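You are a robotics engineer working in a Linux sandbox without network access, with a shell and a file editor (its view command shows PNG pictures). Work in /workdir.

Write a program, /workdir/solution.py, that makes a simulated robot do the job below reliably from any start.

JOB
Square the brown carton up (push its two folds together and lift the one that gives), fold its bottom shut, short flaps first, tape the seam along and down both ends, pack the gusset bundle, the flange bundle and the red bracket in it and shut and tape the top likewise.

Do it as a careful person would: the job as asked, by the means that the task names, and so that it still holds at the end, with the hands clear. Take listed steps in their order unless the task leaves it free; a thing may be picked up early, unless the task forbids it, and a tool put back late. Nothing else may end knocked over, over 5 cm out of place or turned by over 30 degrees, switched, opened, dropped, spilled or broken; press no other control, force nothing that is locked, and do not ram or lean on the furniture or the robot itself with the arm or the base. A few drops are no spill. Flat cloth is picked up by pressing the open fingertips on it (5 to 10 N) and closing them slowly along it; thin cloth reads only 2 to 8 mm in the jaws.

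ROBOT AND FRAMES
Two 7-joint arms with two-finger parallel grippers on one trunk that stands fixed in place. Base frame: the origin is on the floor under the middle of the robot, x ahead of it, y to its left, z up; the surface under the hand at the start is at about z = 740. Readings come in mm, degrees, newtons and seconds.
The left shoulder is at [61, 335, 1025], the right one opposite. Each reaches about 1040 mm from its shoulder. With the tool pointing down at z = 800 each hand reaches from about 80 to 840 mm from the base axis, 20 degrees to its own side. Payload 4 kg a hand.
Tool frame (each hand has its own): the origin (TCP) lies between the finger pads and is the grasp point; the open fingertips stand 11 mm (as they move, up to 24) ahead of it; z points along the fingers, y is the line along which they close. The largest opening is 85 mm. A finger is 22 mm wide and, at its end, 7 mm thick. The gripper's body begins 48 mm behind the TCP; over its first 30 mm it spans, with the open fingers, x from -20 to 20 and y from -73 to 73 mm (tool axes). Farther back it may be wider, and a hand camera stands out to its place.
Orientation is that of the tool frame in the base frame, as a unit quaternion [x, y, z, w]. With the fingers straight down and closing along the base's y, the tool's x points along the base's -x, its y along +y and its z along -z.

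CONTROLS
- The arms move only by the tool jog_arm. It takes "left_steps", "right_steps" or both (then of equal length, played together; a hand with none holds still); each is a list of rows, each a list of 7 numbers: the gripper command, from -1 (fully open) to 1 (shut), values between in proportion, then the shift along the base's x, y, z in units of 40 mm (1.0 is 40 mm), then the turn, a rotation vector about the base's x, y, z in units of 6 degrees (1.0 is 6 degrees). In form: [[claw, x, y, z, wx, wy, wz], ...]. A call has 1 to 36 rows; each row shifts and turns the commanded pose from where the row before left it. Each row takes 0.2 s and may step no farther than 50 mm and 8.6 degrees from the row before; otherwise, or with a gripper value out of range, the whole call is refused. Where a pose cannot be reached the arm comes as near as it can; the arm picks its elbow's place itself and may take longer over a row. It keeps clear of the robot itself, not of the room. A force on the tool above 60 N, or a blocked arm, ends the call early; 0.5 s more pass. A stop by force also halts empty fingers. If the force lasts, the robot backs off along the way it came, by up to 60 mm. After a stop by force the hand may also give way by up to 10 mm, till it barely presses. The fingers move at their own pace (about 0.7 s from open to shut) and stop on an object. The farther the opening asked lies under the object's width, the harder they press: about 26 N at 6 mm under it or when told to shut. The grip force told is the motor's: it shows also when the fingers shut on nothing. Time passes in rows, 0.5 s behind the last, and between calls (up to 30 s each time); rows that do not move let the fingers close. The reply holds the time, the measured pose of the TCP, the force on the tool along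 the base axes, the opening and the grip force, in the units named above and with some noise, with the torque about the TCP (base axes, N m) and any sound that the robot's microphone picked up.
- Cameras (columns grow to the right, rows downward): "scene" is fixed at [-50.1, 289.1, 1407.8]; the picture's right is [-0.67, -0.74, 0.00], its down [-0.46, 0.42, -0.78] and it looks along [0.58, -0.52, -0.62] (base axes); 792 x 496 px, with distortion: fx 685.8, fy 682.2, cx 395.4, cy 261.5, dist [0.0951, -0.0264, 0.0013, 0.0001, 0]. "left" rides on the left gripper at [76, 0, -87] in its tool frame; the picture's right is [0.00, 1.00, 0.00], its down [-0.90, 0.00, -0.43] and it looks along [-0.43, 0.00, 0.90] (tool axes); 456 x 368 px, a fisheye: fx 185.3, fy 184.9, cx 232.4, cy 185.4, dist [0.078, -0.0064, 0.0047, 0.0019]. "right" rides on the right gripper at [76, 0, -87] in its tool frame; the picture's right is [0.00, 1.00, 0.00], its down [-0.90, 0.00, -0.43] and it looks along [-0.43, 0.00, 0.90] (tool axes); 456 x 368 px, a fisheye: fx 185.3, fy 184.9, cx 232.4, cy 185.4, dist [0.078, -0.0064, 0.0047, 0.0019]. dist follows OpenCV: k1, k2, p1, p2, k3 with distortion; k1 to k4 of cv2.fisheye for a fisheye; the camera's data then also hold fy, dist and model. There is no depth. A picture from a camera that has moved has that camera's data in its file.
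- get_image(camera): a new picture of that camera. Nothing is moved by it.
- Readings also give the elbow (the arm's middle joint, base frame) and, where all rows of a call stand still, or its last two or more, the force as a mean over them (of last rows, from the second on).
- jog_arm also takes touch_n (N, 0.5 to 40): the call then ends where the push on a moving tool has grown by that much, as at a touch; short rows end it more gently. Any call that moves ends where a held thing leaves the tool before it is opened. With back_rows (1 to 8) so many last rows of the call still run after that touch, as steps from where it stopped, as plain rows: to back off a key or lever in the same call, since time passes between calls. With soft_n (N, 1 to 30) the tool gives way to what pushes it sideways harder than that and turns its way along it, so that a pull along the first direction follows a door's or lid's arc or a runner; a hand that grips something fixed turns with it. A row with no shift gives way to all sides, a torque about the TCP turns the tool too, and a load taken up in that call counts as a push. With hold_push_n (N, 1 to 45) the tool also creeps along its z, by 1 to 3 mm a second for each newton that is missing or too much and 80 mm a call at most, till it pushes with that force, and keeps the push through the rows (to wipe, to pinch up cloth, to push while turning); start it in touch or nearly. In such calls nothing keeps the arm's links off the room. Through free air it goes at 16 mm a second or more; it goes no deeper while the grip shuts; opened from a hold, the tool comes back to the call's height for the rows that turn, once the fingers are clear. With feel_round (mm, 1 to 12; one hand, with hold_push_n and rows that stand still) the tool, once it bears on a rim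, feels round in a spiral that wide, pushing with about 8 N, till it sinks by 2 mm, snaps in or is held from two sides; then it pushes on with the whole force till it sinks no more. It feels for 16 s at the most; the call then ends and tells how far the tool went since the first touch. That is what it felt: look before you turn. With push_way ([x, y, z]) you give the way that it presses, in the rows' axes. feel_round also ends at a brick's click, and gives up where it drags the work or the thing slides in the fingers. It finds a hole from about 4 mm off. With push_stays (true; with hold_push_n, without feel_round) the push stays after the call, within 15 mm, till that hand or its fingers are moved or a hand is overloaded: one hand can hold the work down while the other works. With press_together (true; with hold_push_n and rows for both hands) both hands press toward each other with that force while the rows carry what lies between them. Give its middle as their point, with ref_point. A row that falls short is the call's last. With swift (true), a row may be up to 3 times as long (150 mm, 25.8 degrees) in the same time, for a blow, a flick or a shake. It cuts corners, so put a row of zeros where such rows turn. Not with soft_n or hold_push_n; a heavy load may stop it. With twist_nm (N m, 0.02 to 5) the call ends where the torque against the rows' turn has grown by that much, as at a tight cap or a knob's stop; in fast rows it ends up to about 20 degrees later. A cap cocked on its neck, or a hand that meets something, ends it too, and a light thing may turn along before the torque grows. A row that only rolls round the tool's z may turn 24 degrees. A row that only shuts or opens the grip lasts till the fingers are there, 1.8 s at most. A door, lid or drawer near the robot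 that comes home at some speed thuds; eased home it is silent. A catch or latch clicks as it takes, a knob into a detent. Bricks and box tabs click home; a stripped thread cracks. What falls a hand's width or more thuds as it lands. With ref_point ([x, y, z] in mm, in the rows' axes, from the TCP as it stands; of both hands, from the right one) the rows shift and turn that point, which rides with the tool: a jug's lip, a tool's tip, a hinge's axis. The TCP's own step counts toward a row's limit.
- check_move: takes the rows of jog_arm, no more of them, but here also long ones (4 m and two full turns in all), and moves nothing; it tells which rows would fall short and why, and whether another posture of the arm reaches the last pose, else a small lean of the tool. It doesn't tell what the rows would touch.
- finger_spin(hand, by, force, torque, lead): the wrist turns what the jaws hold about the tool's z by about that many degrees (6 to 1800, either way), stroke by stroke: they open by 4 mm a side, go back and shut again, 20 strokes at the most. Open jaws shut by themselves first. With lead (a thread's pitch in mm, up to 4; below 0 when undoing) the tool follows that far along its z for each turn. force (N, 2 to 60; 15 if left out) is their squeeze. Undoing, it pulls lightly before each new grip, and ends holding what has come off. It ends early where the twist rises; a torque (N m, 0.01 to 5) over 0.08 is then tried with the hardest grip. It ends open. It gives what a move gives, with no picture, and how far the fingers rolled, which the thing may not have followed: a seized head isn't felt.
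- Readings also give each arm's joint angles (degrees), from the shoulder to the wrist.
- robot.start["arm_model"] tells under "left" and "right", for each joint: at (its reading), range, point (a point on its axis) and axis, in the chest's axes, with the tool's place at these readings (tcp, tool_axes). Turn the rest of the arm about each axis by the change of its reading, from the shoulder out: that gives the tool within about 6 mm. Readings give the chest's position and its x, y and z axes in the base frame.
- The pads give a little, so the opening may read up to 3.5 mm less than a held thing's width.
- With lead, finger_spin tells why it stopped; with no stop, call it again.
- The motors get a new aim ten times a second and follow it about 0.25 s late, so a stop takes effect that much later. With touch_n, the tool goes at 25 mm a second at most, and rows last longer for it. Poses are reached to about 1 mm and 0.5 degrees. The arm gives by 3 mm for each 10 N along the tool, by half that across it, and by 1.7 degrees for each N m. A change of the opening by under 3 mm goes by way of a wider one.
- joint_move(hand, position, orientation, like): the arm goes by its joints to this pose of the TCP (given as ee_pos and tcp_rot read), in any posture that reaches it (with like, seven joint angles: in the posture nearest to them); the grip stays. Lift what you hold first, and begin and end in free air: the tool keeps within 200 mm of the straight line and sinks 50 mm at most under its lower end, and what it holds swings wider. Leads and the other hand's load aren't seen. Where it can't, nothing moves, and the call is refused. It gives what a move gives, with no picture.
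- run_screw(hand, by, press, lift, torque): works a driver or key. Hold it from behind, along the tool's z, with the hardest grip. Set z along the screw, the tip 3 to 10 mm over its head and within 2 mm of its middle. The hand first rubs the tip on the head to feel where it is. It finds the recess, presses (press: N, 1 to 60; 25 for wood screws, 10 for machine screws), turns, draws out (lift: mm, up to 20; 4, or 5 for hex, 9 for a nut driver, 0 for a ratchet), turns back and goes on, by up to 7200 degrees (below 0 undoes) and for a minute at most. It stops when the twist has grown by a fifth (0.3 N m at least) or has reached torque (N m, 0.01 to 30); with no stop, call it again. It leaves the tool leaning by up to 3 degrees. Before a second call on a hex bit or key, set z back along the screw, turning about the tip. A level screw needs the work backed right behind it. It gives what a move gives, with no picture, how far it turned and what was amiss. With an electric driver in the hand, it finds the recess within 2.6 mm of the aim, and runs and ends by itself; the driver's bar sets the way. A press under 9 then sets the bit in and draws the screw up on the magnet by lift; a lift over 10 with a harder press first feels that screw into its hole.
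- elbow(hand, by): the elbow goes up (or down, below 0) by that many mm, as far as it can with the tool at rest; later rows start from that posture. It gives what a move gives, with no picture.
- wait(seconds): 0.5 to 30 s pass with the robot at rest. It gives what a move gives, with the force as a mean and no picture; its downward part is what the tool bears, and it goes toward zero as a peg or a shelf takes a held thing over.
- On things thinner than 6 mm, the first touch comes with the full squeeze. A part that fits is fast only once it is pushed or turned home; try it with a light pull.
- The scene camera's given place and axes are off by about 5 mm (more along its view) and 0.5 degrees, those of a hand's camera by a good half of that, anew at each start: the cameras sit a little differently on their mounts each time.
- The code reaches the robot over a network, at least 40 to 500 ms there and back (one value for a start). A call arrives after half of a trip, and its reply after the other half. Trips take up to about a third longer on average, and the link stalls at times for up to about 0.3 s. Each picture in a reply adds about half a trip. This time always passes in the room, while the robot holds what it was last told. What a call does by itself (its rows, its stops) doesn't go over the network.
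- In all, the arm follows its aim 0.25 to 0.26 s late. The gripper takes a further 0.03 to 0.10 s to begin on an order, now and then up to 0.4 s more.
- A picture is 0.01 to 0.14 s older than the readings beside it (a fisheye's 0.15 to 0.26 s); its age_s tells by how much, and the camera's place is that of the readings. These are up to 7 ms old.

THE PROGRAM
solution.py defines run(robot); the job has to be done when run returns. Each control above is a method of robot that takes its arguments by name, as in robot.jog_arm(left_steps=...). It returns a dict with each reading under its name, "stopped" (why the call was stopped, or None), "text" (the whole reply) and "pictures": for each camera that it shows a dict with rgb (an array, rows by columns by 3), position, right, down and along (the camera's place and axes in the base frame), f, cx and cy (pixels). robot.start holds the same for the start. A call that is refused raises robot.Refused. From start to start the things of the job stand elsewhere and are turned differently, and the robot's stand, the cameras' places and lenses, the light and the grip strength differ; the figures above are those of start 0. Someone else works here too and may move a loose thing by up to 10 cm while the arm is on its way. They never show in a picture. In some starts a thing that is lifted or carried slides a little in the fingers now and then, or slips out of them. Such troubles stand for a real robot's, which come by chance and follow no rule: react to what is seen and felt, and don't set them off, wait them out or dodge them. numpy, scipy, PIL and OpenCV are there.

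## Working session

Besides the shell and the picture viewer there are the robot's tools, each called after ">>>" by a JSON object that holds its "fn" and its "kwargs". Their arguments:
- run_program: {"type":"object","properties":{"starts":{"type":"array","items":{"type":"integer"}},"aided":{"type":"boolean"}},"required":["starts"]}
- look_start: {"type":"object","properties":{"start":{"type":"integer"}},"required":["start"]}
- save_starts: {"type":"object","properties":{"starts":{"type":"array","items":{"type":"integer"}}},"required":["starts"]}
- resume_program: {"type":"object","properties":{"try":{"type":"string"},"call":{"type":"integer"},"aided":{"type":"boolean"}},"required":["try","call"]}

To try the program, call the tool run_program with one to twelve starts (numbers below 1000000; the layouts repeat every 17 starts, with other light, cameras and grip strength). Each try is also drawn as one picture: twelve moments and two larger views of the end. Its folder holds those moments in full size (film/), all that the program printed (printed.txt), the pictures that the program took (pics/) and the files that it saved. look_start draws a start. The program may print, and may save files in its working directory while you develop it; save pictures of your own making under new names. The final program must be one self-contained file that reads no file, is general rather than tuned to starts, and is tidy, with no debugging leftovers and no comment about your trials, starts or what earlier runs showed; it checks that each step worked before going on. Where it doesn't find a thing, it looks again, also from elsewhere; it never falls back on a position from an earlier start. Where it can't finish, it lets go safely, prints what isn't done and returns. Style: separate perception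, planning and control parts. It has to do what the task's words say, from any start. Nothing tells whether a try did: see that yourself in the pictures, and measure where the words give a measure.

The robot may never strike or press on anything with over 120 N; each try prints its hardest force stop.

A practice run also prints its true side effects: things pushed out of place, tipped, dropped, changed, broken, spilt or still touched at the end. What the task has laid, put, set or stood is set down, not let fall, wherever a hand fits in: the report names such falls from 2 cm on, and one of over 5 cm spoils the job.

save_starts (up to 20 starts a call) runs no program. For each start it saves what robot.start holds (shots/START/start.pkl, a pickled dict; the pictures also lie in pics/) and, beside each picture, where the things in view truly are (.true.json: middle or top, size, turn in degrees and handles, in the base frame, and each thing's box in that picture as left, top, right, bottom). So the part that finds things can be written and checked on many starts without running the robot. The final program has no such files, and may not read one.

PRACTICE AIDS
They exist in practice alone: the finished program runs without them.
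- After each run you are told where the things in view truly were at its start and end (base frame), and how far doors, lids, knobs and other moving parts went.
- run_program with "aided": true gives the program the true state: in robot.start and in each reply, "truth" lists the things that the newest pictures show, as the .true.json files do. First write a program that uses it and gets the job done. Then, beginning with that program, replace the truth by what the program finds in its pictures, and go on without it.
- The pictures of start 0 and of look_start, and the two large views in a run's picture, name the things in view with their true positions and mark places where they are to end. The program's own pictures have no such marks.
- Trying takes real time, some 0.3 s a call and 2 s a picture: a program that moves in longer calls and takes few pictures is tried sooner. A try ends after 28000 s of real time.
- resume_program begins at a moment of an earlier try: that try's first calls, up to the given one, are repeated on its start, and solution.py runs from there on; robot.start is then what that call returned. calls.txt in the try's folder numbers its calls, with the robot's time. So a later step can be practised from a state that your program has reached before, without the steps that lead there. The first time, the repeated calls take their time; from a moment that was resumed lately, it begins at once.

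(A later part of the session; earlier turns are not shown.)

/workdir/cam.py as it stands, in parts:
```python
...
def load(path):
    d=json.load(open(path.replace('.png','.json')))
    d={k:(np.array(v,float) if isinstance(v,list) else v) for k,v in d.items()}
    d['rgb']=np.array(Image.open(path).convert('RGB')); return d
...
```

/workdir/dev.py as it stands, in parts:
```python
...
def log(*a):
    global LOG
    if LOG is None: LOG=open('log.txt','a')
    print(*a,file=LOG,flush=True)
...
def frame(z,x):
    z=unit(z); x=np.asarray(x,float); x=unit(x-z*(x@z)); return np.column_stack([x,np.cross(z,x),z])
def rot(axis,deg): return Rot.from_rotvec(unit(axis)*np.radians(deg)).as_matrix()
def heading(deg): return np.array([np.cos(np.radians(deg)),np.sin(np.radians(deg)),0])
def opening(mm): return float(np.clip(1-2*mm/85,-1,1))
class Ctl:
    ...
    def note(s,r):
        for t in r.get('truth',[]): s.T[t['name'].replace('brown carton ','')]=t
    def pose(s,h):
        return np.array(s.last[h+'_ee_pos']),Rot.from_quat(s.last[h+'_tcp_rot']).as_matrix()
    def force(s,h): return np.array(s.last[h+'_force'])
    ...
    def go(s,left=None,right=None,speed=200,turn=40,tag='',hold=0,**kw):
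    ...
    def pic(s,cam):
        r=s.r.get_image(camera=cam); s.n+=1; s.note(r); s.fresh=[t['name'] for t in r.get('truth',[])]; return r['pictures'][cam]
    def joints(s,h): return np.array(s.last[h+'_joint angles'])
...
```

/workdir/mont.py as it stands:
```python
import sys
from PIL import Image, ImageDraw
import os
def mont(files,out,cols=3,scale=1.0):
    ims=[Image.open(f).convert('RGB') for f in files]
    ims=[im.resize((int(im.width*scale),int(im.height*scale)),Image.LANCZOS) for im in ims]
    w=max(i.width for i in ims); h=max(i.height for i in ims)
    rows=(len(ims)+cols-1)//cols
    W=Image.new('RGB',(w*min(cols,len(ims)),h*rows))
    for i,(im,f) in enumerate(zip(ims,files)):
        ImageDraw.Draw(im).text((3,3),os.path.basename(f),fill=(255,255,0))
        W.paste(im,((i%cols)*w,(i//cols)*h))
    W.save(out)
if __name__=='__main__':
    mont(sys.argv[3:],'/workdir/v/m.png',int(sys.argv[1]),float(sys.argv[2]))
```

View /workdir/v/m.png

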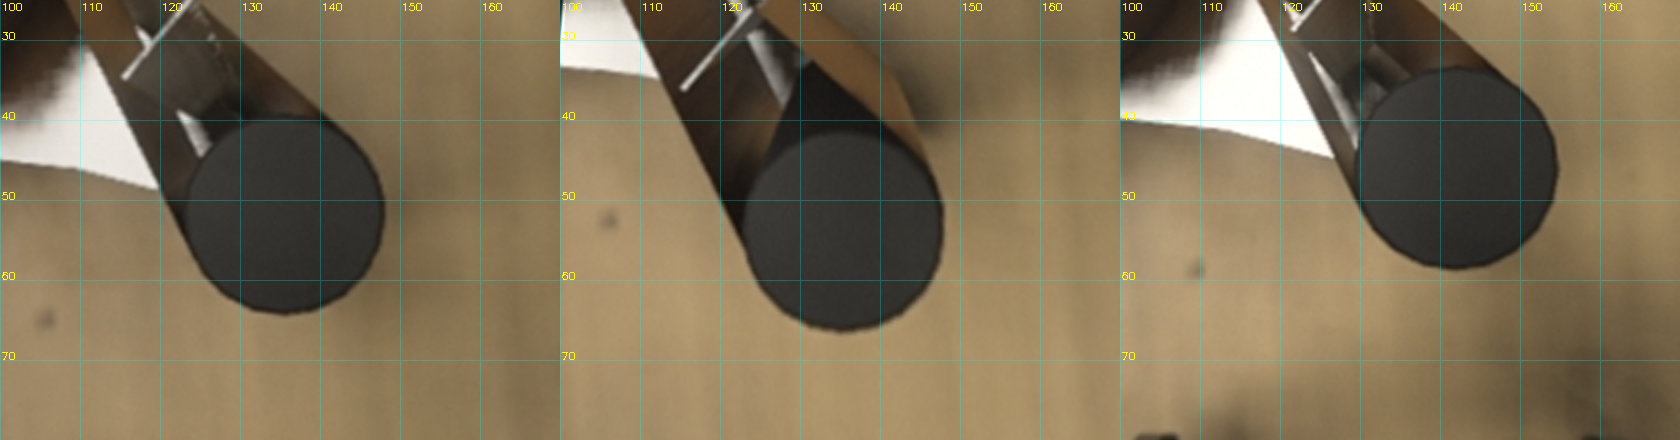

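```bash
cd /workdir; grep -E "right_joint|allow|right_tcp|right_ee" runs/002_start10/printed.txt | grep -v stopped | cut -c1-110 | awk 'NR<=200' | paste - - - | cut -c1-260 | head -20
cat > kin.py <<'EOF'
import numpy as np
from scipy.spatial.transform import Rotation as Rot
def rodr(a,t):
    K=np.array([[0,-a[2],a[1]],[a[2],0,-a[0]],[-a[1],a[0],0]]); return np.eye(3)+np.sin(t)*K+(1-np.cos(t))*K@K
class Arm:
    def __init__(s,start,h):
        m=start['arm_model'][h]; C=np.array(start['chest axes']).T; o=np.array(start['chest position'])
        s.at=np.array(m['at']); s.rng=np.array(m['range']); s.pt=np.array(m['point'])@C.T+o
        ax=np.array(m['axis'])@C.T; s.ax=ax/np.linalg.norm(ax,axis=1,keepdims=True)
        s.tcp=C@np.array(m['tcp'])+o; s.R=C@np.array(m['tool_axes']).T
    def fk(s,q):
        R=np.eye(3); t=np.zeros(3); P=[];A=[]
        for i in range(7):
            P.append(R@s.pt[i]+t); A.append(R@s.ax[i])
            Ri=rodr(s.ax[i],np.radians(q[i]-s.at[i])); t=R@(s.pt[i]-Ri@s.pt[i])+t; R=R@Ri
        return R@s.tcp+t,R@s.R,np.array(P),np.array(A)
    def ik(s,p,R,q,it=60,null=None):
        q=np.array(q,float)
        for _ in range(it):
            pp,RR,P,A=s.fk(q)
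            e=np.r_[(p-pp)/300,Rot.from_matrix(R@RR.T).as_rotvec()]
            if np.linalg.norm(e)<1e-4: break
            J=np.vstack([np.cross(A,pp-P).T/300,A.T])
            dq=J.T@np.linalg.solve(J@J.T+1e-3*np.eye(6),e)
            dq*=min(1,0.3/np.abs(dq).max())
            q=np.clip(q+np.degrees(dq),s.rng[:,0],s.rng[:,1])
        return q,np.linalg.norm(e)
EOF
python3 -c "
import pickle,numpy as np
from kin import *
np.set_printoptions(precision=1,suppress=True)
s0=pickle.load(open('shots/0/start.pkl','rb'))
for h in ['left','right']:
  a=Arm(s0,h)
  for i in [1,3,8]:
    s=pickle.load(open(f'shots/{i}/start.pkl','rb'))
    p,R,P,A=a.fk(s[h+'_joint angles']); print(h,i,p-s[h+'_ee_pos'],np.round(R.ravel(),2))
  p,R,P,A=a.fk(np.zeros(7)); print(P,np.round(A,2),p,np.round(R,2))
"
```

```text
right_ee_pos: [480.9, -487.8, 885.8]	right_tcp_rot: [0.0, 0.976, 0.002, -0.217]	right_joint angles: [-36.2, 52.6, -41.7, 72.6, 31.6, 92.2, 173.3]
right joints allow a turn about the tool's z of: [360.0, -20.0]	right_ee_pos: [585.3, -486.5, 834.1]	right_tcp_rot: [0.002, 0.987, -0.002, -0.162]
right_joint angles: [-28.5, 63.1, -39.4, 54.7, 35.2, 91.1, 175.5]	right joints allow a turn about the tool's z of: [360.0, 0.0]	right_ee_pos: [549.8, -454.9, 847.9]
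right_tcp_rot: [0.697, 0.701, -0.104, 0.106]	right_joint angles: [-13.2, 39.1, -14.3, 94.2, 33.8, 51.9, 70.2]	right joints allow a turn about the tool's z of: [320.0, -120.0]
right_ee_pos: [554.0, -516.9, 847.6]	right_tcp_rot: [-0.699, 0.7, 0.107, 0.106]	right_joint angles: [-22.0, 46.7, 14.1, 77.2, -26.5, 69.3, -45.3]
right joints allow a turn about the tool's z of: [150.0, -280.0]	right_ee_pos: [593.0, -247.7, 1028.3]	right_tcp_rot: [-0.008, 0.995, 0.008, 0.098]
right_joint angles: [29.0, 25.9, 31.3, 80.4, -15.0, 66.2, -175.9]	right joints allow a turn about the tool's z of: [30.0, -360.0]	right_ee_pos: [625.2, -318.6, 952.9]
right_tcp_rot: [-0.03, 0.997, 0.034, 0.064]	right_joint angles: [14.5, 35.2, 27.5, 78.5, -22.9, 64.4, -159.9]	right joints allow a turn about the tool's z of: [30.0, -360.0]
left 1 [ 0.4 -0.7 -0.3] [-1. -0.  0. -0.  1. -0. -0. -0. -1.]
left 3 [-0.3 -0.6  0.3] [-1. -0.  0. -0.  1. -0. -0. -0. -1.]
left 8 [ 0.7  0.4 -0.1] [-1. -0.  0. -0.  1. -0. -0. -0. -1.]
[[  59.9  329.9  896.3]
 [  59.9  335.3 1024.7]
 [  59.9  341.7 1235.1]
 [  59.8  335.3 1445.4]
 [  59.8  328.9 1653.9]
 [  59.8  328.8 1759.9]
 [  59.8  328.6 1927.3]] [[ 0.  0. -1.]
 [-0.  1.  0.]
 [-0. -0.  1.]
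 [-0.  1.  0.]
 [ 0.  0.  1.]
 [-0.  1.  0.]
 [-0.  0.  1.]] [  59.8  328.6 2069.4] [[-1.  0. -0.]
 [-0. -1.  0.]
 [-0.  0.  1.]]
right 1 [-0.  -0.6  0.5] [-1.  0.  0.  0.  1. -0. -0. -0. -1.]
right 3 [0.1 0.4 0.4] [-1. -0.  0. -0.  1.  0. -0.  0. -1.]
right 8 [ 0.2 -0.1  0.1] [-1.  0.  0.  0.  1. -0. -0. -0. -1.]
[[  60.1 -330.1  896.3]
 [  60.1 -335.4 1024.7]
 [  60.1 -341.8 1235.1]
 [  60.1 -335.4 1445.5]
 [  60.1 -329.1 1653.9]
 [  60.1 -328.9 1759.8]
 [  60.1 -328.7 1927.2]] [[ 0.  0.  1.]
 [-0.  1.  0.]
 [ 0.  0. -1.]
 [-0.  1.  0.]
 [ 0.  0. -1.]
 [-0.  1. -0.]
 [ 0.  0. -1.]] [  60.1 -328.8 2069.3] [[-1.  0. -0.]
 [-0. -1. -0.]
 [-0. -0.  1.]]
```

```bash
cd /workdir; cat >> dev.py <<'EOF'

from kin import Arm
def posture(arm,h,p,R,seed=None):
    """natural joint posture: elbow up and slightly out"""
    side=1 if h=='left' else -1
    w=p-R[:,2]*309.5; sh=arm.pt[1]; az=np.degrees(np.arctan2(w[1]-sh[1],w[0]-sh[0]))
    best=None
    for j7 in (-120,0,120):
      for j5 in (-100,0,100):
        q0=[-side*az,30,0,80,j5,70,j7]
        q,e=arm.ik(p,R,q0)
        if e>2e-3: continue
        _,_,P,_=arm.fk(q)
        m=np.minimum(q-arm.rng[:,0],arm.rng[:,1]-q)
        cost=np.sum(np.maximum(0,35-m)**2)/100+(1450-P[3,2])/50+abs(q[4])/60+(5 if q[5]<0 else 0)
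        if best is None or cost<best[0]: best=(cost,q)
    return None if best is None else best[1]
def jmove(c,h,p,R,like=None,tag=''):
    p=np.asarray(p,float)
    if like is None: like=posture(c.arm[h],h,p,R)
    kw={} if like is None else dict(like=[float(v) for v in like])
    c.last=c.r.joint_move(hand=h,position=[float(v) for v in p],orientation=[float(v) for v in Rot.from_matrix(R).as_quat()],**kw); c.n+=1; c.note(c.last)
    c.cmd[h]=(p,R); log(f"[{c.n}] jmove {tag} t={c.last['t']} {h} e={c.pose(h)[0]-p} like={like} q={c.joints(h)}",c.last['stopped'] or '')
def setup(robot):
    import pickle
    c=Ctl(robot); st=robot.start if 'arm_model' in robot.start else pickle.load(open('/workdir/shots/0/start.pkl','rb'))
    c.arm={h:Arm(st,h) for h in ('left','right')}
    c.fresh=[t['name'] for t in robot.start.get('truth',[])]
    return c
def state(c):
    t={x['name'].replace('brown carton ',''):x for x in c.last.get('truth',[])}
    log('    ',{k:x['now'] for k,x in t.items() if 'now' in x},{k:v for k,v in t.get('brown carton',{}).items() if k in('centre','yaw','tilt')})
EOF
cat > solution.py <<'EOF'
import sys; sys.path.insert(0,'/workdir')
from dev import *
def run(robot):
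    c=setup(robot)
    b=c.T['brown carton']; o=np.array(b['centre'],float); o[2]=740; cx=heading(b['yaw']); cy=np.cross(Z,cx)
    W=lambda x,y,z:o+cx*x+cy*y+Z*z
    g=opening(45)
    RL=rot(cy,-30)@frame(-Z,-cx)   # leaning outward
    if RL[:,2]@cx<0: RL=rot(cy,30)@frame(-Z,-cx)
    RR=frame(-Z,cx)
    def tcp(pt,R,local): return pt-R@np.array(local,float)
    Lc=[-11,0,22]; Rc=[-11,0,22]
    jmove(c,'left',tcp(W(-125,0,150),RL,Lc),RL)
    jmove(c,'right',tcp(W(275,0,150),RR,Rc),RR)
    c.go(left=(tcp(W(-118,0,35),RL,Lc),RL,g),right=(tcp(W(272,0,25),RR,Rc),RR,g),hold=3)
    c.pic('left'); c.pic('right'); c.pic('scene')
    c.go(left=(tcp(W(-118,0,0),RL,Lc),RL),touch_n=3,tag='touch'); 
    c.go(right=(tcp(W(272,0,-10),RR,Rc),RR),touch_n=3,tag='touch')
    pl=c.cmd['left'][0]+Z*2.5; pr=c.cmd['right'][0]+Z*2.5
    c.go(left=(pl,),right=(pr,))
    c.go(left=(pl+cx*12,),right=(pr-cx*12,),speed=25,hold=2,tag='close'); state(c)
    c.go(left=(pl+cx*15,),right=(pr-cx*15,),speed=25,hold=2,tag='close'); state(c)
    c.go(left=(pl+cx*18,),right=(pr-cx*17,),speed=25,hold=2,tag='close'); state(c)
    pr=pr-cx*17
    for a in [5,10,15,20,30,45,60,75,90,100,110,100,90,80,70,60,50]:
        t=np.radians(a)
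        c.go(right=(pr+cx*150*(np.cos(t)-1)+Z*150*(np.sin(t)-np.sin(np.radians(2)))-Z*min(a,30)/5,),speed=60,hold=2,tag=f'a={a}'); 
        c.pic('scene'); state(c)
EOF
```

```text
(no output)
```

>>> {"fn": "run_program", "kwargs": {"starts": [14], "aided": true}}

```text
start 14: the program ran to its end; ended at 66 s after 46 calls; force stops 0; side effects: none; picture: runs/004_start14/film.png
truly, at the start (base frame, mm): brown carton middle [488.0, -124.0, 742.0], turned -75.0 degrees; gusset bundle middle [370.0, 203.0, 754.0], turned -87.0 degrees; brown carton inside top [448.0, -134.0, 818.0], turned -75.0 degrees; flange bundle middle [465.0, 207.0, 757.0], turned -87.0 degrees; red bracket middle [560.0, 212.0, 763.0], turned -87.0 degrees; green goods tray middle [465.0, 207.0, 745.0], turned -87.0 degrees; brown carton left wall middle [479.0, -90.0, 748.0], turned to 2.0 degrees (shut 90.0, open 0.0); brown carton back wall middle [527.0, -268.0, 751.0], turned to 178.0 degrees (shut 90.0, open 0.0); brown carton front top flap middle [572.0, -101.0, 742.0], turned to 0.0 degrees (shut 90.0, open 0.0); brown carton left top flap middle [559.0, -68.0, 748.0], turned to 0.0 degrees (shut 90.0, open 0.0); brown carton back top flap middle [611.0, -246.0, 751.0], turned to 0.0 degrees (shut 90.0, open 0.0); brown carton front bottom flap middle [405.0, -146.0, 742.0], turned to 0.0 degrees (shut 90.0, open 0.0); brown carton left bottom flap middle [400.0, -111.0, 748.0], turned to 0.0 degrees (shut 90.0, open 0.0); brown carton back bottom flap middle [444.0, -291.0, 751.0], turned to 0.0 degrees (shut 90.0, open 0.0); carton leaflet middle [836.0, -70.0, 873.0], turned -83.0 degrees; red tape gun middle [482.0, -471.0, 769.0], turned -6.0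 degrees
truly, at the end (base frame, mm): brown carton middle [482.0, -80.0, 742.0], turned -75.0 degrees; brown carton inside top [442.0, -90.0, 819.0], turned -75.0 degrees; brown carton left wall middle [474.0, -46.0, 748.0], turned to 2.0 degrees (shut 90.0, open 0.0); brown carton left bottom flap middle [394.0, -66.0, 748.0], turned to 0.2 degrees (shut 90.0, open 0.0); brown carton left top flap middle [553.0, -25.0, 748.0], turned to 0.1 degrees (shut 90.0, open 0.0); brown carton front bottom flap middle [399.0, -101.0, 742.0], turned to -0.1 degrees (shut 90.0, open 0.0); brown carton front top flap middle [566.0, -58.0, 742.0], turned to -0.0 degrees (shut 90.0, open 0.0); brown carton right wall middle [529.0, -259.0, 744.0], turned to 2.0 degrees (shut 90.0, open 0.0); brown carton back wall middle [520.0, -225.0, 751.0], turned to 178.0 degrees (shut 90.0, open 0.0); brown carton right bottom flap middle [449.0, -279.0, 744.0], turned to -0.0 degrees (shut 90.0, open 0.0); brown carton right top flap middle [609.0, -238.0, 744.0], turned to -0.0 degrees (shut 90.0, open 0.0); brown carton back bottom flap middle [437.0, -246.0, 751.0], turned to 0.5 degrees (shut 90.0, open 0.0); red tape gun middle [480.0, -469.0, 769.0], turned -20.0 degrees; brown carton back top flap middle [604.0, -203.0, 751.0], turned to 0.4 degrees (shut 90.0, open 0.0); green goods tray middle [465.0, 207.0, 745.0], turned -87.0 degrees; carton leaflet middle [836.0, -70.0, 873.0], turned -83.0 degrees
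truly, parts that move: brown carton left wall turns from 90 (shut) to 0 (open) degrees: 2 at the start, 2 to 2.1 on the way, 2 at the end; brown carton back wall turns from 90 (shut) to 0 (open) degrees: 178 at the start, 178 to 178 on the way, 178 at the end; brown carton front top flap turns from 90 (shut) to 0 (open) degrees: 0 at the start, -0.2 to 0 on the way, -0 at the end; brown carton left top flap turns from 90 (shut) to 0 (open) degrees: 0 at the start, 0 to 0.1 on the way, 0.1 at the end; brown carton back top flap turns from 90 (shut) to 0 (open) degrees: 0 at the start, 0 to 0.4 on the way, 0.4 at the end; brown carton front bottom flap turns from 90 (shut) to 0 (open) degrees: 0 at the start, -0.2 to 0 on the way, -0.1 at the end; brown carton left bottom flap turns from 90 (shut) to 0 (open) degrees: 0 at the start, 0 to 0.2 on the way, 0.2 at the end; brown carton back bottom flap turns from 90 (shut) to 0 (open) degrees: 0 at the start, 0 to 0.5 on the way, 0.5 at the end
```

```bash
cd /workdir; d=$(ls -d runs/* | tail -1); cat $d/log.txt | sed -E "s/'[a-z]+ (top|bottom) flap': -?0.0,? ?//g" | cut -c1-260 ; python3 mont.py 4 .55 $(ls $d/pics/*_scene.png | awk 'NR==2||NR==6||NR==8||NR==9||NR==11||NR==13||NR==16||NR==19')
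```

```text
[1] jmove  t=15.1 left e=[-0.   0.1 -0.3] like=[  -2.9   31.   -39.1  112.3   -6.6   21.5 -127.6] q=[  -2.3   30.6  -38.2  112.5   -8.    21.2 -126.2] 
[2] jmove  t=26.8 right e=[ 0.1 -0.1  0. ] like=[-15.6  34.4 -12.2  85.4   7.8  61.1 -73.3] q=[-15.4  34.3 -11.6  85.4   7.2  61.1 -72.5] 
[3]  t=28.7 | l p=[451.6   9.1 788.5] e=[-0.5 -0.7 -0.1] er=0.2 F=[0.2 0.1 0.9] M=[0.01, 0.0, 0.01] op=45.4 gf=0.1 | r p=[ 560.1 -397.1  787.8] e=[-1.1  0.3  0.8] er=0.2 F=[ 0.1 -0.5  0.5] M=[0.0, 0.02, 0.02] op=47.0 gf=0.2  
[7] touch t=30.9 | l p=[452.1   8.2 764.2] e=[-0.  -1.6 10.6] er=0.2 F=[-1.1  0.5  1.3] M=[0.02, 0.04, -0.02] op=45.4 gf=0.5 RESYNC stopped in row 1 (left hand): the force on the tool changed by as much as was asked; the commanded pose now lies on the row's li
[8] touch t=32.5 | r p=[ 560.6 -396.3  770.5] e=[-0.6  1.1 18.5] er=0.3 F=[ 0.5 -0.3  1.3] M=[-0.04, 0.06, 0.06] op=45.0 gf=0.2 RESYNC stopped in row 1 (right hand): the force on the tool changed by as much as was asked; the commanded pose now lies on the row'
[9]  t=33.3 | l p=[452.9   9.1 767.4] e=[0.8 0.9 0.7] er=0.2 F=[ 0.2 -0.6  0.1] M=[0.03, -0.01, 0.02] op=45.4 gf=0.0 | r p=[ 560.9 -396.9  773.6] e=[ 0.3 -0.6  0.6] er=0.2 F=[-0.2 -0.1 -1.1] M=[0.0, 0.02, -0.02] op=45.0 gf=0.0  
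[10] close t=34.9 | l p=[454.9  -2.2 766.9] e=[-0.3  1.2  0.2] er=0.1 F=[ 0.1 -0.2  0.5] M=[-0.03, -0.01, 0.01] op=45.4 gf=0.1 | r p=[ 557.7 -386.   773.1] e=[ 0.2 -1.3  0.1] er=0.2 F=[-0.9  0.2 -0.3] M=[0.02, 0.03, 0.02] op=45.0 gf=0.1  
     {'right wall': 2.0, 'left wall': 2.0, 'back wall': 178.0, } {'centre': [488.0, -123.0, 742.0], 'yaw': -75.0, 'tilt': 0}
[11] close t=36.0 | l p=[456.   -5.3 767.2] e=[0.  1.  0.5] er=0.1 F=[-0.4  0.5  0.7] M=[0.0, -0.03, -0.01] op=45.4 gf=0.1 | r p=[ 556.6 -382.1  772.7] e=[-0.1 -0.3 -0.3] er=0.2 F=[ 0.8  0.  -0.5] M=[0.01, 0.03, -0.02] op=45.0 gf=0.0  
     {'left wall': 2.0, 'right wall': 2.0, 'back wall': 178.0, } {'centre': [488.0, -120.0, 742.0], 'yaw': -75.0, 'tilt': 0}
[12] close t=37.2 | l p=[456.5  -8.  768.4] e=[-0.3  1.2  1.7] er=0.1 F=[-1.7  3.   2.4] M=[0.03, 0.06, -0.04] op=45.7 gf=0.3 | r p=[ 555.7 -381.1  773.2] e=[-0.5 -1.2  0.2] er=0.3 F=[ 0.3 -3.1  0.4] M=[-0.03, -0.02, 0.01] op=45.0 gf=0.1  
     {'left wall': 2.0, 'right wall': 2.0, 'back wall': 178.0, } {'centre': [488.0, -119.0, 742.0], 'yaw': -75.0, 'tilt': 0}
[13] a=5 t=38.4 | r p=[ 555.3 -380.8  780.4] e=[-0.8 -1.5  0.6] er=0.3 F=[ 1.3 -1.9  0.1] M=[-0.06, -0.03, -0.02] op=45.0 gf=0.3  
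     {'left wall': 2.0, 'right wall': 2.0, 'back wall': 178.0, } {'centre': [488.0, -119.0, 744.0], 'yaw': -75.0, 'tilt': 1}
[15] a=10 t=39.9 | r p=[ 555.2 -379.9  792.2] e=[-0.4 -2.2  0.4] er=0.2 F=[ 1.  -3.5 -0.7] M=[-0.09, -0.03, -0.03] op=45.0 gf=0.0  
     {'left wall': 2.0, 'right wall': 2.0, 'back wall': 178.0, } {'centre': [488.0, -119.0, 747.0], 'yaw': -75.0, 'tilt': 3}
[17] a=15 t=41.3 | r p=[ 554.1 -378.3  805.2] e=[-0.8 -3.4  1.6] er=0.4 F=[ 1.7 -5.2 -0.1] M=[-0.11, -0.01, 0.0] op=45.0 gf=0.0  
     {'left wall': 2.0, 'right wall': 2.0, 'back wall': 178.0, } {'centre': [488.0, -118.0, 751.0], 'yaw': -75.0, 'tilt': 5}
[19] a=20 t=42.8 | r p=[ 553.9 -375.9  816.8] e=[ 0.  -4.8  1.7] er=0.5 F=[ 1.4 -8.3  0.1] M=[-0.2, 0.0, -0.04] op=45.0 gf=0.2  
     {'left wall': 2.0, 'right wall': 2.0, 'back wall': 178.0, } {'centre': [487.0, -117.0, 755.0], 'yaw': -75.0, 'tilt': 7}
[21] a=30 t=44.4 | r p=[ 552.6 -369.1  839.8] e=[ 1.6 -8.6  3. ] er=0.8 F=[  3.9 -11.8   1.6] M=[-0.24, 0.02, 0.08] op=45.0 gf=0.5  
     {'left wall': 2.0, 'right wall': 2.0, 'back wall': 178.0, } {'centre': [487.0, -113.0, 761.0], 'yaw': -75.0, 'tilt': 10}
[23] a=45 t=46.3 | r p=[ 549.2 -353.2  873.8] e=[  4.4 -15.8   6. ] er=1.6 F=[  5.1 -21.5   5.7] M=[-0.41, 0.03, 0.2] op=45.0 gf=0.1  
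     {'left wall': 2.1, 'right wall': 2.0, 'back wall': 178.0, } {'centre': [486.0, -104.0, 772.0], 'yaw': -75.0, 'tilt': 16}
[25] a=60 t=48.1 | r p=[ 541.5 -329.5  900.7] e=[  4.7 -22.1   9. ] er=2.2 F=[  7.2 -30.6  10.9] M=[-0.59, 0.03, 0.24] op=45.6 gf=0.7 RESYNC  
     {'left wall': 2.1, 'right wall': 2.0, 'back wall': 178.0, } {'centre': [482.0, -87.0, 780.0], 'yaw': -76.0, 'tilt': 20}
[27] a=75 t=49.9 | r p=[ 545.4 -318.4  911.6] e=[ 18.  -45.9   4.9] er=8.2 F=[ 1.2 -1.7  1.6] M=[0.19, 0.1, 0.04] op=45.2 gf=0.1 RESYNC stopped in row 6 (right hand): the arm was blocked; the commanded pose is now the measured one 
     {'left wall': 2.0, 'left bottom flap': 0.2, 'left top flap': 0.1, 'front bottom flap': -0.2, 'front top flap': -0.2, 'right wall': 2.0, 'back wall': 178.0, 'right top flap': -0.5, 'right bottom flap': -0.5, 'back top flap': 0.4, 'back bottom flap': 0.4} {
[29] a=90 t=52.6 | r p=[ 516.1 -234.2  911.6] e=[-1.3  0.8 -0.2] er=0.7 F=[ 0.3 -0.3 -0.3] M=[0.04, 0.02, 0.01] op=45.2 gf=0.0  
     {'left wall': 2.0, 'left bottom flap': 0.2, 'left top flap': 0.1, 'front bottom flap': -0.1, 'back wall': 178.0, 'right wall': 2.0, 'back bottom flap': 0.5, 'back top flap': 0.4, } {'centre': [482.0, -80.0, 742.0], 'yaw': -75.0, 'tilt': 0}
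[31] a=100 t=54.2 | r p=[ 509.6 -210.7  908.4] e=[-1.  -0.9 -1.1] er=0.7 F=[-0.3 -0.4  0.3] M=[-0.02, -0.02, -0.05] op=45.2 gf=0.0  
     {'left wall': 2.0, 'left bottom flap': 0.2, 'left top flap': 0.1, 'front bottom flap': -0.1, 'back wall': 178.0, 'right wall': 2.0, 'back bottom flap': 0.5, 'back top flap': 0.4, } {'centre': [482.0, -80.0, 742.0], 'yaw': -75.0, 'tilt': 0}
[33] a=110 t=55.9 | r p=[ 505.3 -185.9  902.3] e=[ 1.2 -0.5 -0.4] er=0.7 F=[-0.3  0.4 -0.1] M=[0.03, 0.02, -0.03] op=45.2 gf=0.0  
     {'left wall': 2.0, 'left bottom flap': 0.2, 'left top flap': 0.1, 'front bottom flap': -0.1, 'back wall': 178.0, 'right wall': 2.0, 'back bottom flap': 0.5, 'back top flap': 0.4, } {'centre': [482.0, -80.0, 742.0], 'yaw': -75.0, 'tilt': 0}
[35] a=100 t=57.5 | r p=[ 510.6 -209.5  909.2] e=[-0.   0.3 -0.3] er=0.7 F=[ 0.1 -0.1 -0.3] M=[0.0, 0.02, -0.02] op=45.2 gf=0.0  
     {'left wall': 2.0, 'left bottom flap': 0.2, 'left top flap': 0.1, 'front bottom flap': -0.1, 'back wall': 178.0, 'right wall': 2.0, 'back bottom flap': 0.5, 'back top flap': 0.4, } {'centre': [482.0, -80.0, 742.0], 'yaw': -75.0, 'tilt': 0}
[37] a=90 t=59.2 | r p=[ 517.8 -233.1  911.4] e=[ 0.4  1.9 -0.4] er=0.7 F=[ 0.  -0.8  0. ] M=[0.03, 0.01, -0.01] op=45.2 gf=0.1  
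     {'left wall': 2.0, 'left bottom flap': 0.2, 'left top flap': 0.1, 'front bottom flap': -0.1, 'back wall': 178.0, 'right wall': 2.0, 'back bottom flap': 0.5, 'back top flap': 0.4, } {'centre': [482.0, -80.0, 742.0], 'yaw': -75.0, 'tilt': 0}
[39] a=80 t=60.9 | r p=[ 524.  -259.6  908.7] e=[-0.1  0.6 -0.8] er=0.8 F=[0.3 0.5 0.3] M=[0.02, 0.02, -0.06] op=45.2 gf=0.1  
     {'left wall': 2.0, 'left bottom flap': 0.2, 'left top flap': 0.1, 'front bottom flap': -0.1, 'back wall': 178.0, 'right wall': 2.0, 'back bottom flap': 0.5, 'back top flap': 0.4, } {'centre': [482.0, -80.0, 742.0], 'yaw': -75.0, 'tilt': 0}
[41] a=70 t=62.5 | r p=[ 529.5 -285.1  900.2] e=[-1.2 -0.6 -2.5] er=0.8 F=[ 0.2  0.4 -0.4] M=[-0.01, -0.04, -0.02] op=45.2 gf=0.1  
     {'left wall': 2.0, 'left bottom flap': 0.2, 'left top flap': 0.1, 'front bottom flap': -0.1, 'right wall': 2.0, 'back wall': 178.0, 'back bottom flap': 0.5, 'back top flap': 0.4} {'centre': [482.0, -80.0, 742.0], 'yaw': -75.0, 'tilt': 0}
[43] a=60 t=64.2 | r p=[ 535.9 -308.2  890.1] e=[-0.9 -0.8 -1.6] er=0.8 F=[ 1.  -0.1  0.5] M=[-0.03, 0.02, 0.0] op=45.2 gf=0.0  
     {'left wall': 2.0, 'left bottom flap': 0.2, 'left top flap': 0.1, 'front bottom flap': -0.1, 'right wall': 2.0, 'back wall': 178.0, 'back bottom flap': 0.5, 'back top flap': 0.4} {'centre': [482.0, -80.0, 742.0], 'yaw': -75.0, 'tilt': 0}
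[45] a=50 t=65.8 | r p=[ 541.5 -329.5  875.4] e=[-0.8 -1.4 -1.3] er=0.8 F=[ 0.  -0.1 -0.4] M=[0.04, 0.03, -0.02] op=45.2 gf=0.0  
     {'left wall': 2.0, 'left bottom flap': 0.2, 'left top flap': 0.1, 'front bottom flap': -0.1, 'right wall': 2.0, 'back wall': 178.0, 'back bottom flap': 0.5, 'back top flap': 0.4} {'centre': [482.0, -80.0, 742.0], 'yaw': -75.0, 'tilt': 0}
```

View /workdir/v/m.png

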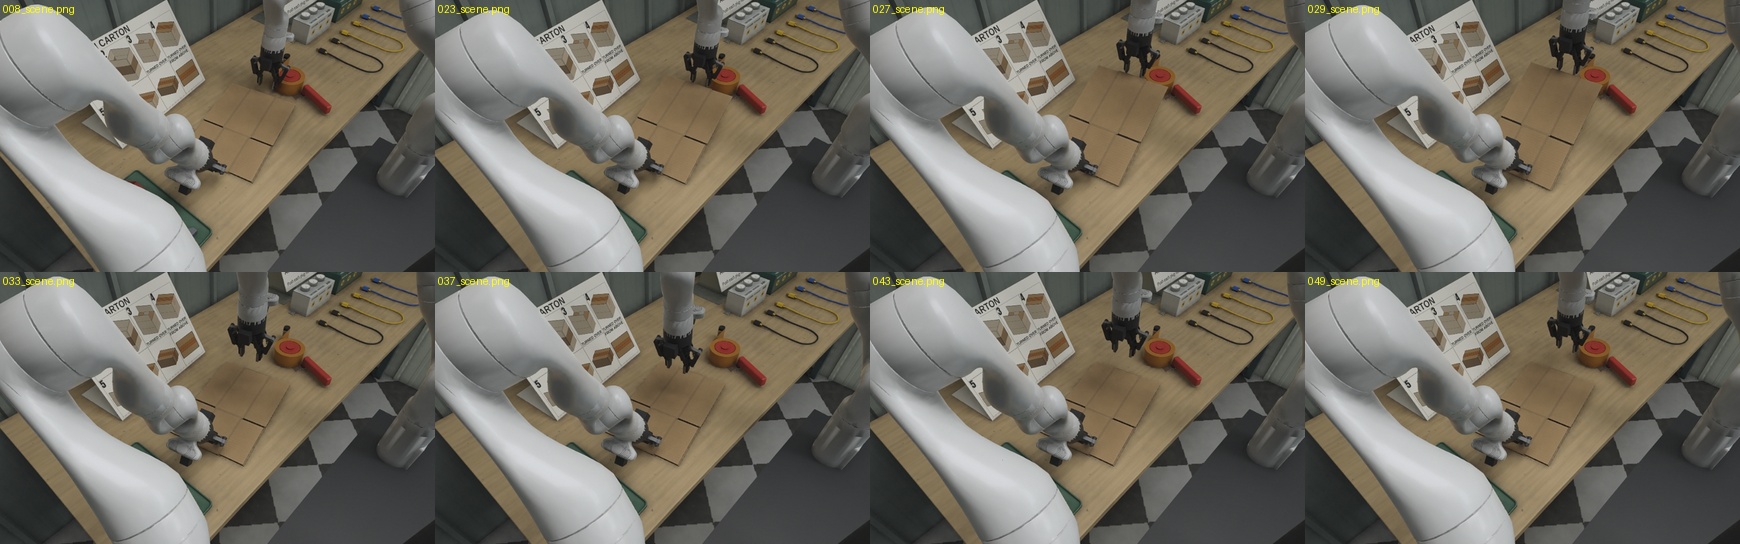

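```bash
cd /workdir; d=runs/004_start14; ls $d/film; python3 mont.py 3 .8 $d/pics/000_scene.png $d/film/01* $d/film/03* $(ls $d/pics/*_left.png | tail -1) $(ls $d/pics/*_right.png | tail -1) $d/film/05*
```

```text
00_0s.png
01_27s.png
02_35s.png
03_40s.png
04_43s.png
05_46s.png
06_50s.png
07_54s.png
08_58s.png
09_61s.png
10_64s.png
11_66s.png
```

View /workdir/v/m.png

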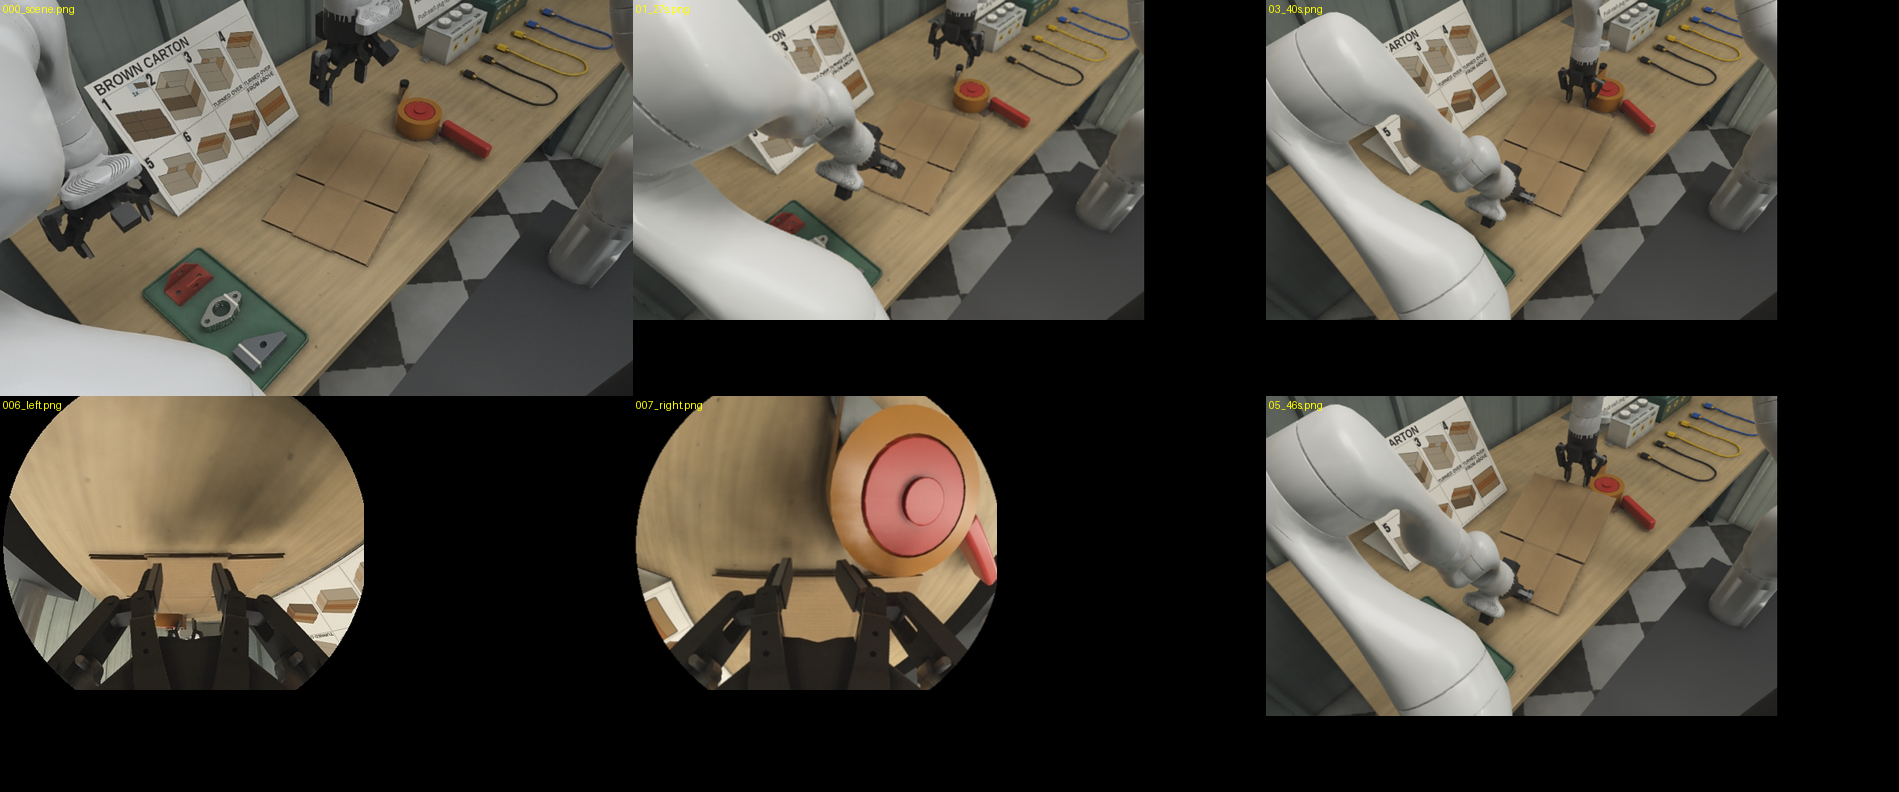

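```bash
cd /workdir; cat > lg.sh <<'EOF'
#!/bin/bash
d=$(ls -d /workdir/runs/* | tail -1)
cat $d/log.txt | sed -E "s/'[a-z]+ (top|bottom) flap': -?0\.[0-9],? ?//g; s/ wall'/'/g; s/ flap'/'/g; s/'//g; s/stopped in row ([0-9]+) \((left|right) hand\): the force on the tool changed.*/TOUCH row \1/; s/ +/ /g; s/\[ /[/g" | cut -c1-${1:-260}
grep -A12 Traceback $d/printed.txt | tail -8
EOF
chmod +x lg.sh
cat > solution.py <<'EOF'
import sys; sys.path.insert(0,'/workdir')
from dev import *
def run(robot):
    c=setup(robot)
    b=c.T['inside']; cx=heading(b['yaw']); cy=np.cross(Z,cx); o=np.array(b['top'],float)+42*cy; o[2]=740; 
    W=lambda x,y,z:o+cx*x+cy*y+Z*z
    g=opening(30)
    RL=frame(-Z,-cx)
    RR=frame(-Z,cx)
    def tcp(pt,R,local): return pt-R@np.array(local,float)
    Lc=[-11,0,23]; Rc=[-11,0,23]
    jmove(c,'left',tcp(W(-125,0,150),RL,Lc),RL)
    jmove(c,'right',tcp(W(275,0,150),RR,Rc),RR)
    c.go(left=(tcp(W(-120,0,25),RL,Lc),RL,g),right=(tcp(W(270,0,25),RR,Rc),RR,g),hold=3)
    pl=tcp(W(-118,0,1.5),RL,Lc); pr=tcp(W(268,0,1.5),RR,Rc)
    c.go(left=(pl,),right=(pr,),speed=50,hold=2)
    c.pic('left'); c.pic('right'); c.pic('scene')
    for d in [6,9,12,15,18,21,24,27]:
        c.go(left=(pl+cx*d,),right=(pr-cx*d,),speed=25,hold=2,tag=f'close {d}'); state(c)
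        if abs(c.force('right')@cx)>35: break
    pr=pr-cx*d
    for a in [3,4,6,10,15,20,30,45]:
        t=np.radians(a)
        c.go(right=(pr+cx*150*(np.cos(t)-1)+Z*150*(np.sin(t)-np.sin(np.radians(2))),),speed=60,hold=2,tag=f'a={a}'); 
        c.pic('scene'); state(c)
EOF
```

```text
(no output)
```

>>> {"fn": "run_program", "kwargs": {"starts": [9], "aided": true}}

```text
start 9: the program ran to its end; ended at 51 s after 31 calls; force stops 0; side effects: pc carton right is still touched; pc carton left is still touched; picture: runs/005_start9/film.png
truly, at the start (base frame, mm): gusset bundle middle [365.0, 288.0, 754.0], turned -141.0 degrees; brown carton inside top [395.0, -109.0, 818.0], turned -110.0 degrees; flange bundle middle [424.0, 215.0, 757.0], turned -141.0 degrees; red bracket middle [484.0, 141.0, 763.0], turned -141.0 degrees; green goods tray middle [424.0, 215.0, 745.0], turned -141.0 degrees; brown carton left wall middle [446.0, -90.0, 748.0], turned to 2.0 degrees (shut 90.0, open 0.0); brown carton left top flap middle [524.0, -118.0, 748.0], turned to 0.0 degrees (shut 90.0, open 0.0); brown carton left bottom flap middle [369.0, -62.0, 748.0], turned to 0.0 degrees (shut 90.0, open 0.0); brown carton front top flap middle [516.0, -152.0, 742.0], turned to 0.0 degrees (shut 90.0, open 0.0); brown carton front bottom flap middle [353.0, -94.0, 742.0], turned to 0.0 degrees (shut 90.0, open 0.0); brown carton back wall middle [384.0, -264.0, 751.0], turned to 178.0 degrees (shut 90.0, open 0.0); brown carton back top flap middle [466.0, -293.0, 751.0], turned to 0.0 degrees (shut 90.0, open 0.0); brown carton back bottom flap middle [303.0, -235.0, 751.0], turned to 0.0 degrees (shut 90.0, open 0.0); brown carton right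 wall middle [372.0, -297.0, 744.0], turned to 2.0 degrees (shut 90.0, open 0.0); brown carton right top flap middle [450.0, -325.0, 744.0], turned to -0.0 degrees (shut 90.0, open 0.0); brown carton right bottom flap middle [295.0, -270.0, 744.0], turned to -0.0 degrees (shut 90.0, open 0.0)
truly, at the end (base frame, mm): brown carton middle [427.0, -142.0, 744.0], turned -110.0 degrees; gusset bundle middle [365.0, 288.0, 754.0], turned -141.0 degrees; flange bundle middle [424.0, 215.0, 757.0], turned -141.0 degrees; red bracket middle [484.0, 141.0, 763.0], turned -141.0 degrees; brown carton left wall middle [454.0, -68.0, 812.0], turned to 63.0 degrees (shut 90.0, open 0.0); brown carton right wall middle [377.0, -278.0, 814.0], turned to 62.9 degrees (shut 90.0, open 0.0); brown carton left top flap middle [531.0, -96.0, 812.0], turned to 0.0 degrees (shut 90.0, open 0.0); brown carton left bottom flap middle [376.0, -40.0, 812.0], turned to 0.0 degrees (shut 90.0, open 0.0); brown carton right top flap middle [455.0, -306.0, 814.0], turned to -0.1 degrees (shut 90.0, open 0.0); brown carton right bottom flap middle [300.0, -249.0, 814.0], turned to -0.1 degrees (shut 90.0, open 0.0); brown carton back wall middle [404.0, -203.0, 882.0], turned to 117.1 degrees (shut 90.0, open 0.0); brown carton back top flap middle [485.0, -233.0, 882.0], turned to 0.1 degrees (shut 90.0, open 0.0); brown carton front top flap middle [508.0, -171.0, 744.0], turned to 0.2 degrees (shut 90.0, open 0.0); brown carton back bottom flap middle [323.0, -174.0, 882.0], turned to 0.1 degrees (shut 90.0, open 0.0); brown carton front bottom flap middle [346.0, -112.0, 744.0], turned to 0.2 degrees (shut 90.0, open 0.0); green goods tray middle [424.0, 215.0, 745.0], turned -141.0 degrees
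truly, parts that move: brown carton left wall turns from 90 (shut) to 0 (open) degrees: 2 at the start, 2 to 63 on the way, 63 at the end; brown carton left top flap turns from 90 (shut) to 0 (open) degrees: 0 at the start, 0 to 0 on the way, 0 at the end; brown carton left bottom flap turns from 90 (shut) to 0 (open) degrees: 0 at the start, 0 to 0 on the way, 0 at the end; brown carton front top flap turns from 90 (shut) to 0 (open) degrees: 0 at the start, 0 to 0.2 on the way, 0.2 at the end; brown carton front bottom flap turns from 90 (shut) to 0 (open) degrees: 0 at the start, 0 to 0.2 on the way, 0.2 at the end; brown carton back wall turns from 90 (shut) to 0 (open) degrees: 178 at the start, 117.1 to 178 on the way, 117.1 at the end; brown carton back top flap turns from 90 (shut) to 0 (open) degrees: 0 at the start, 0 to 0.1 on the way, 0.1 at the end; brown carton back bottom flap turns from 90 (shut) to 0 (open) degrees: 0 at the start, 0 to 0.1 on the way, 0.1 at the end
```

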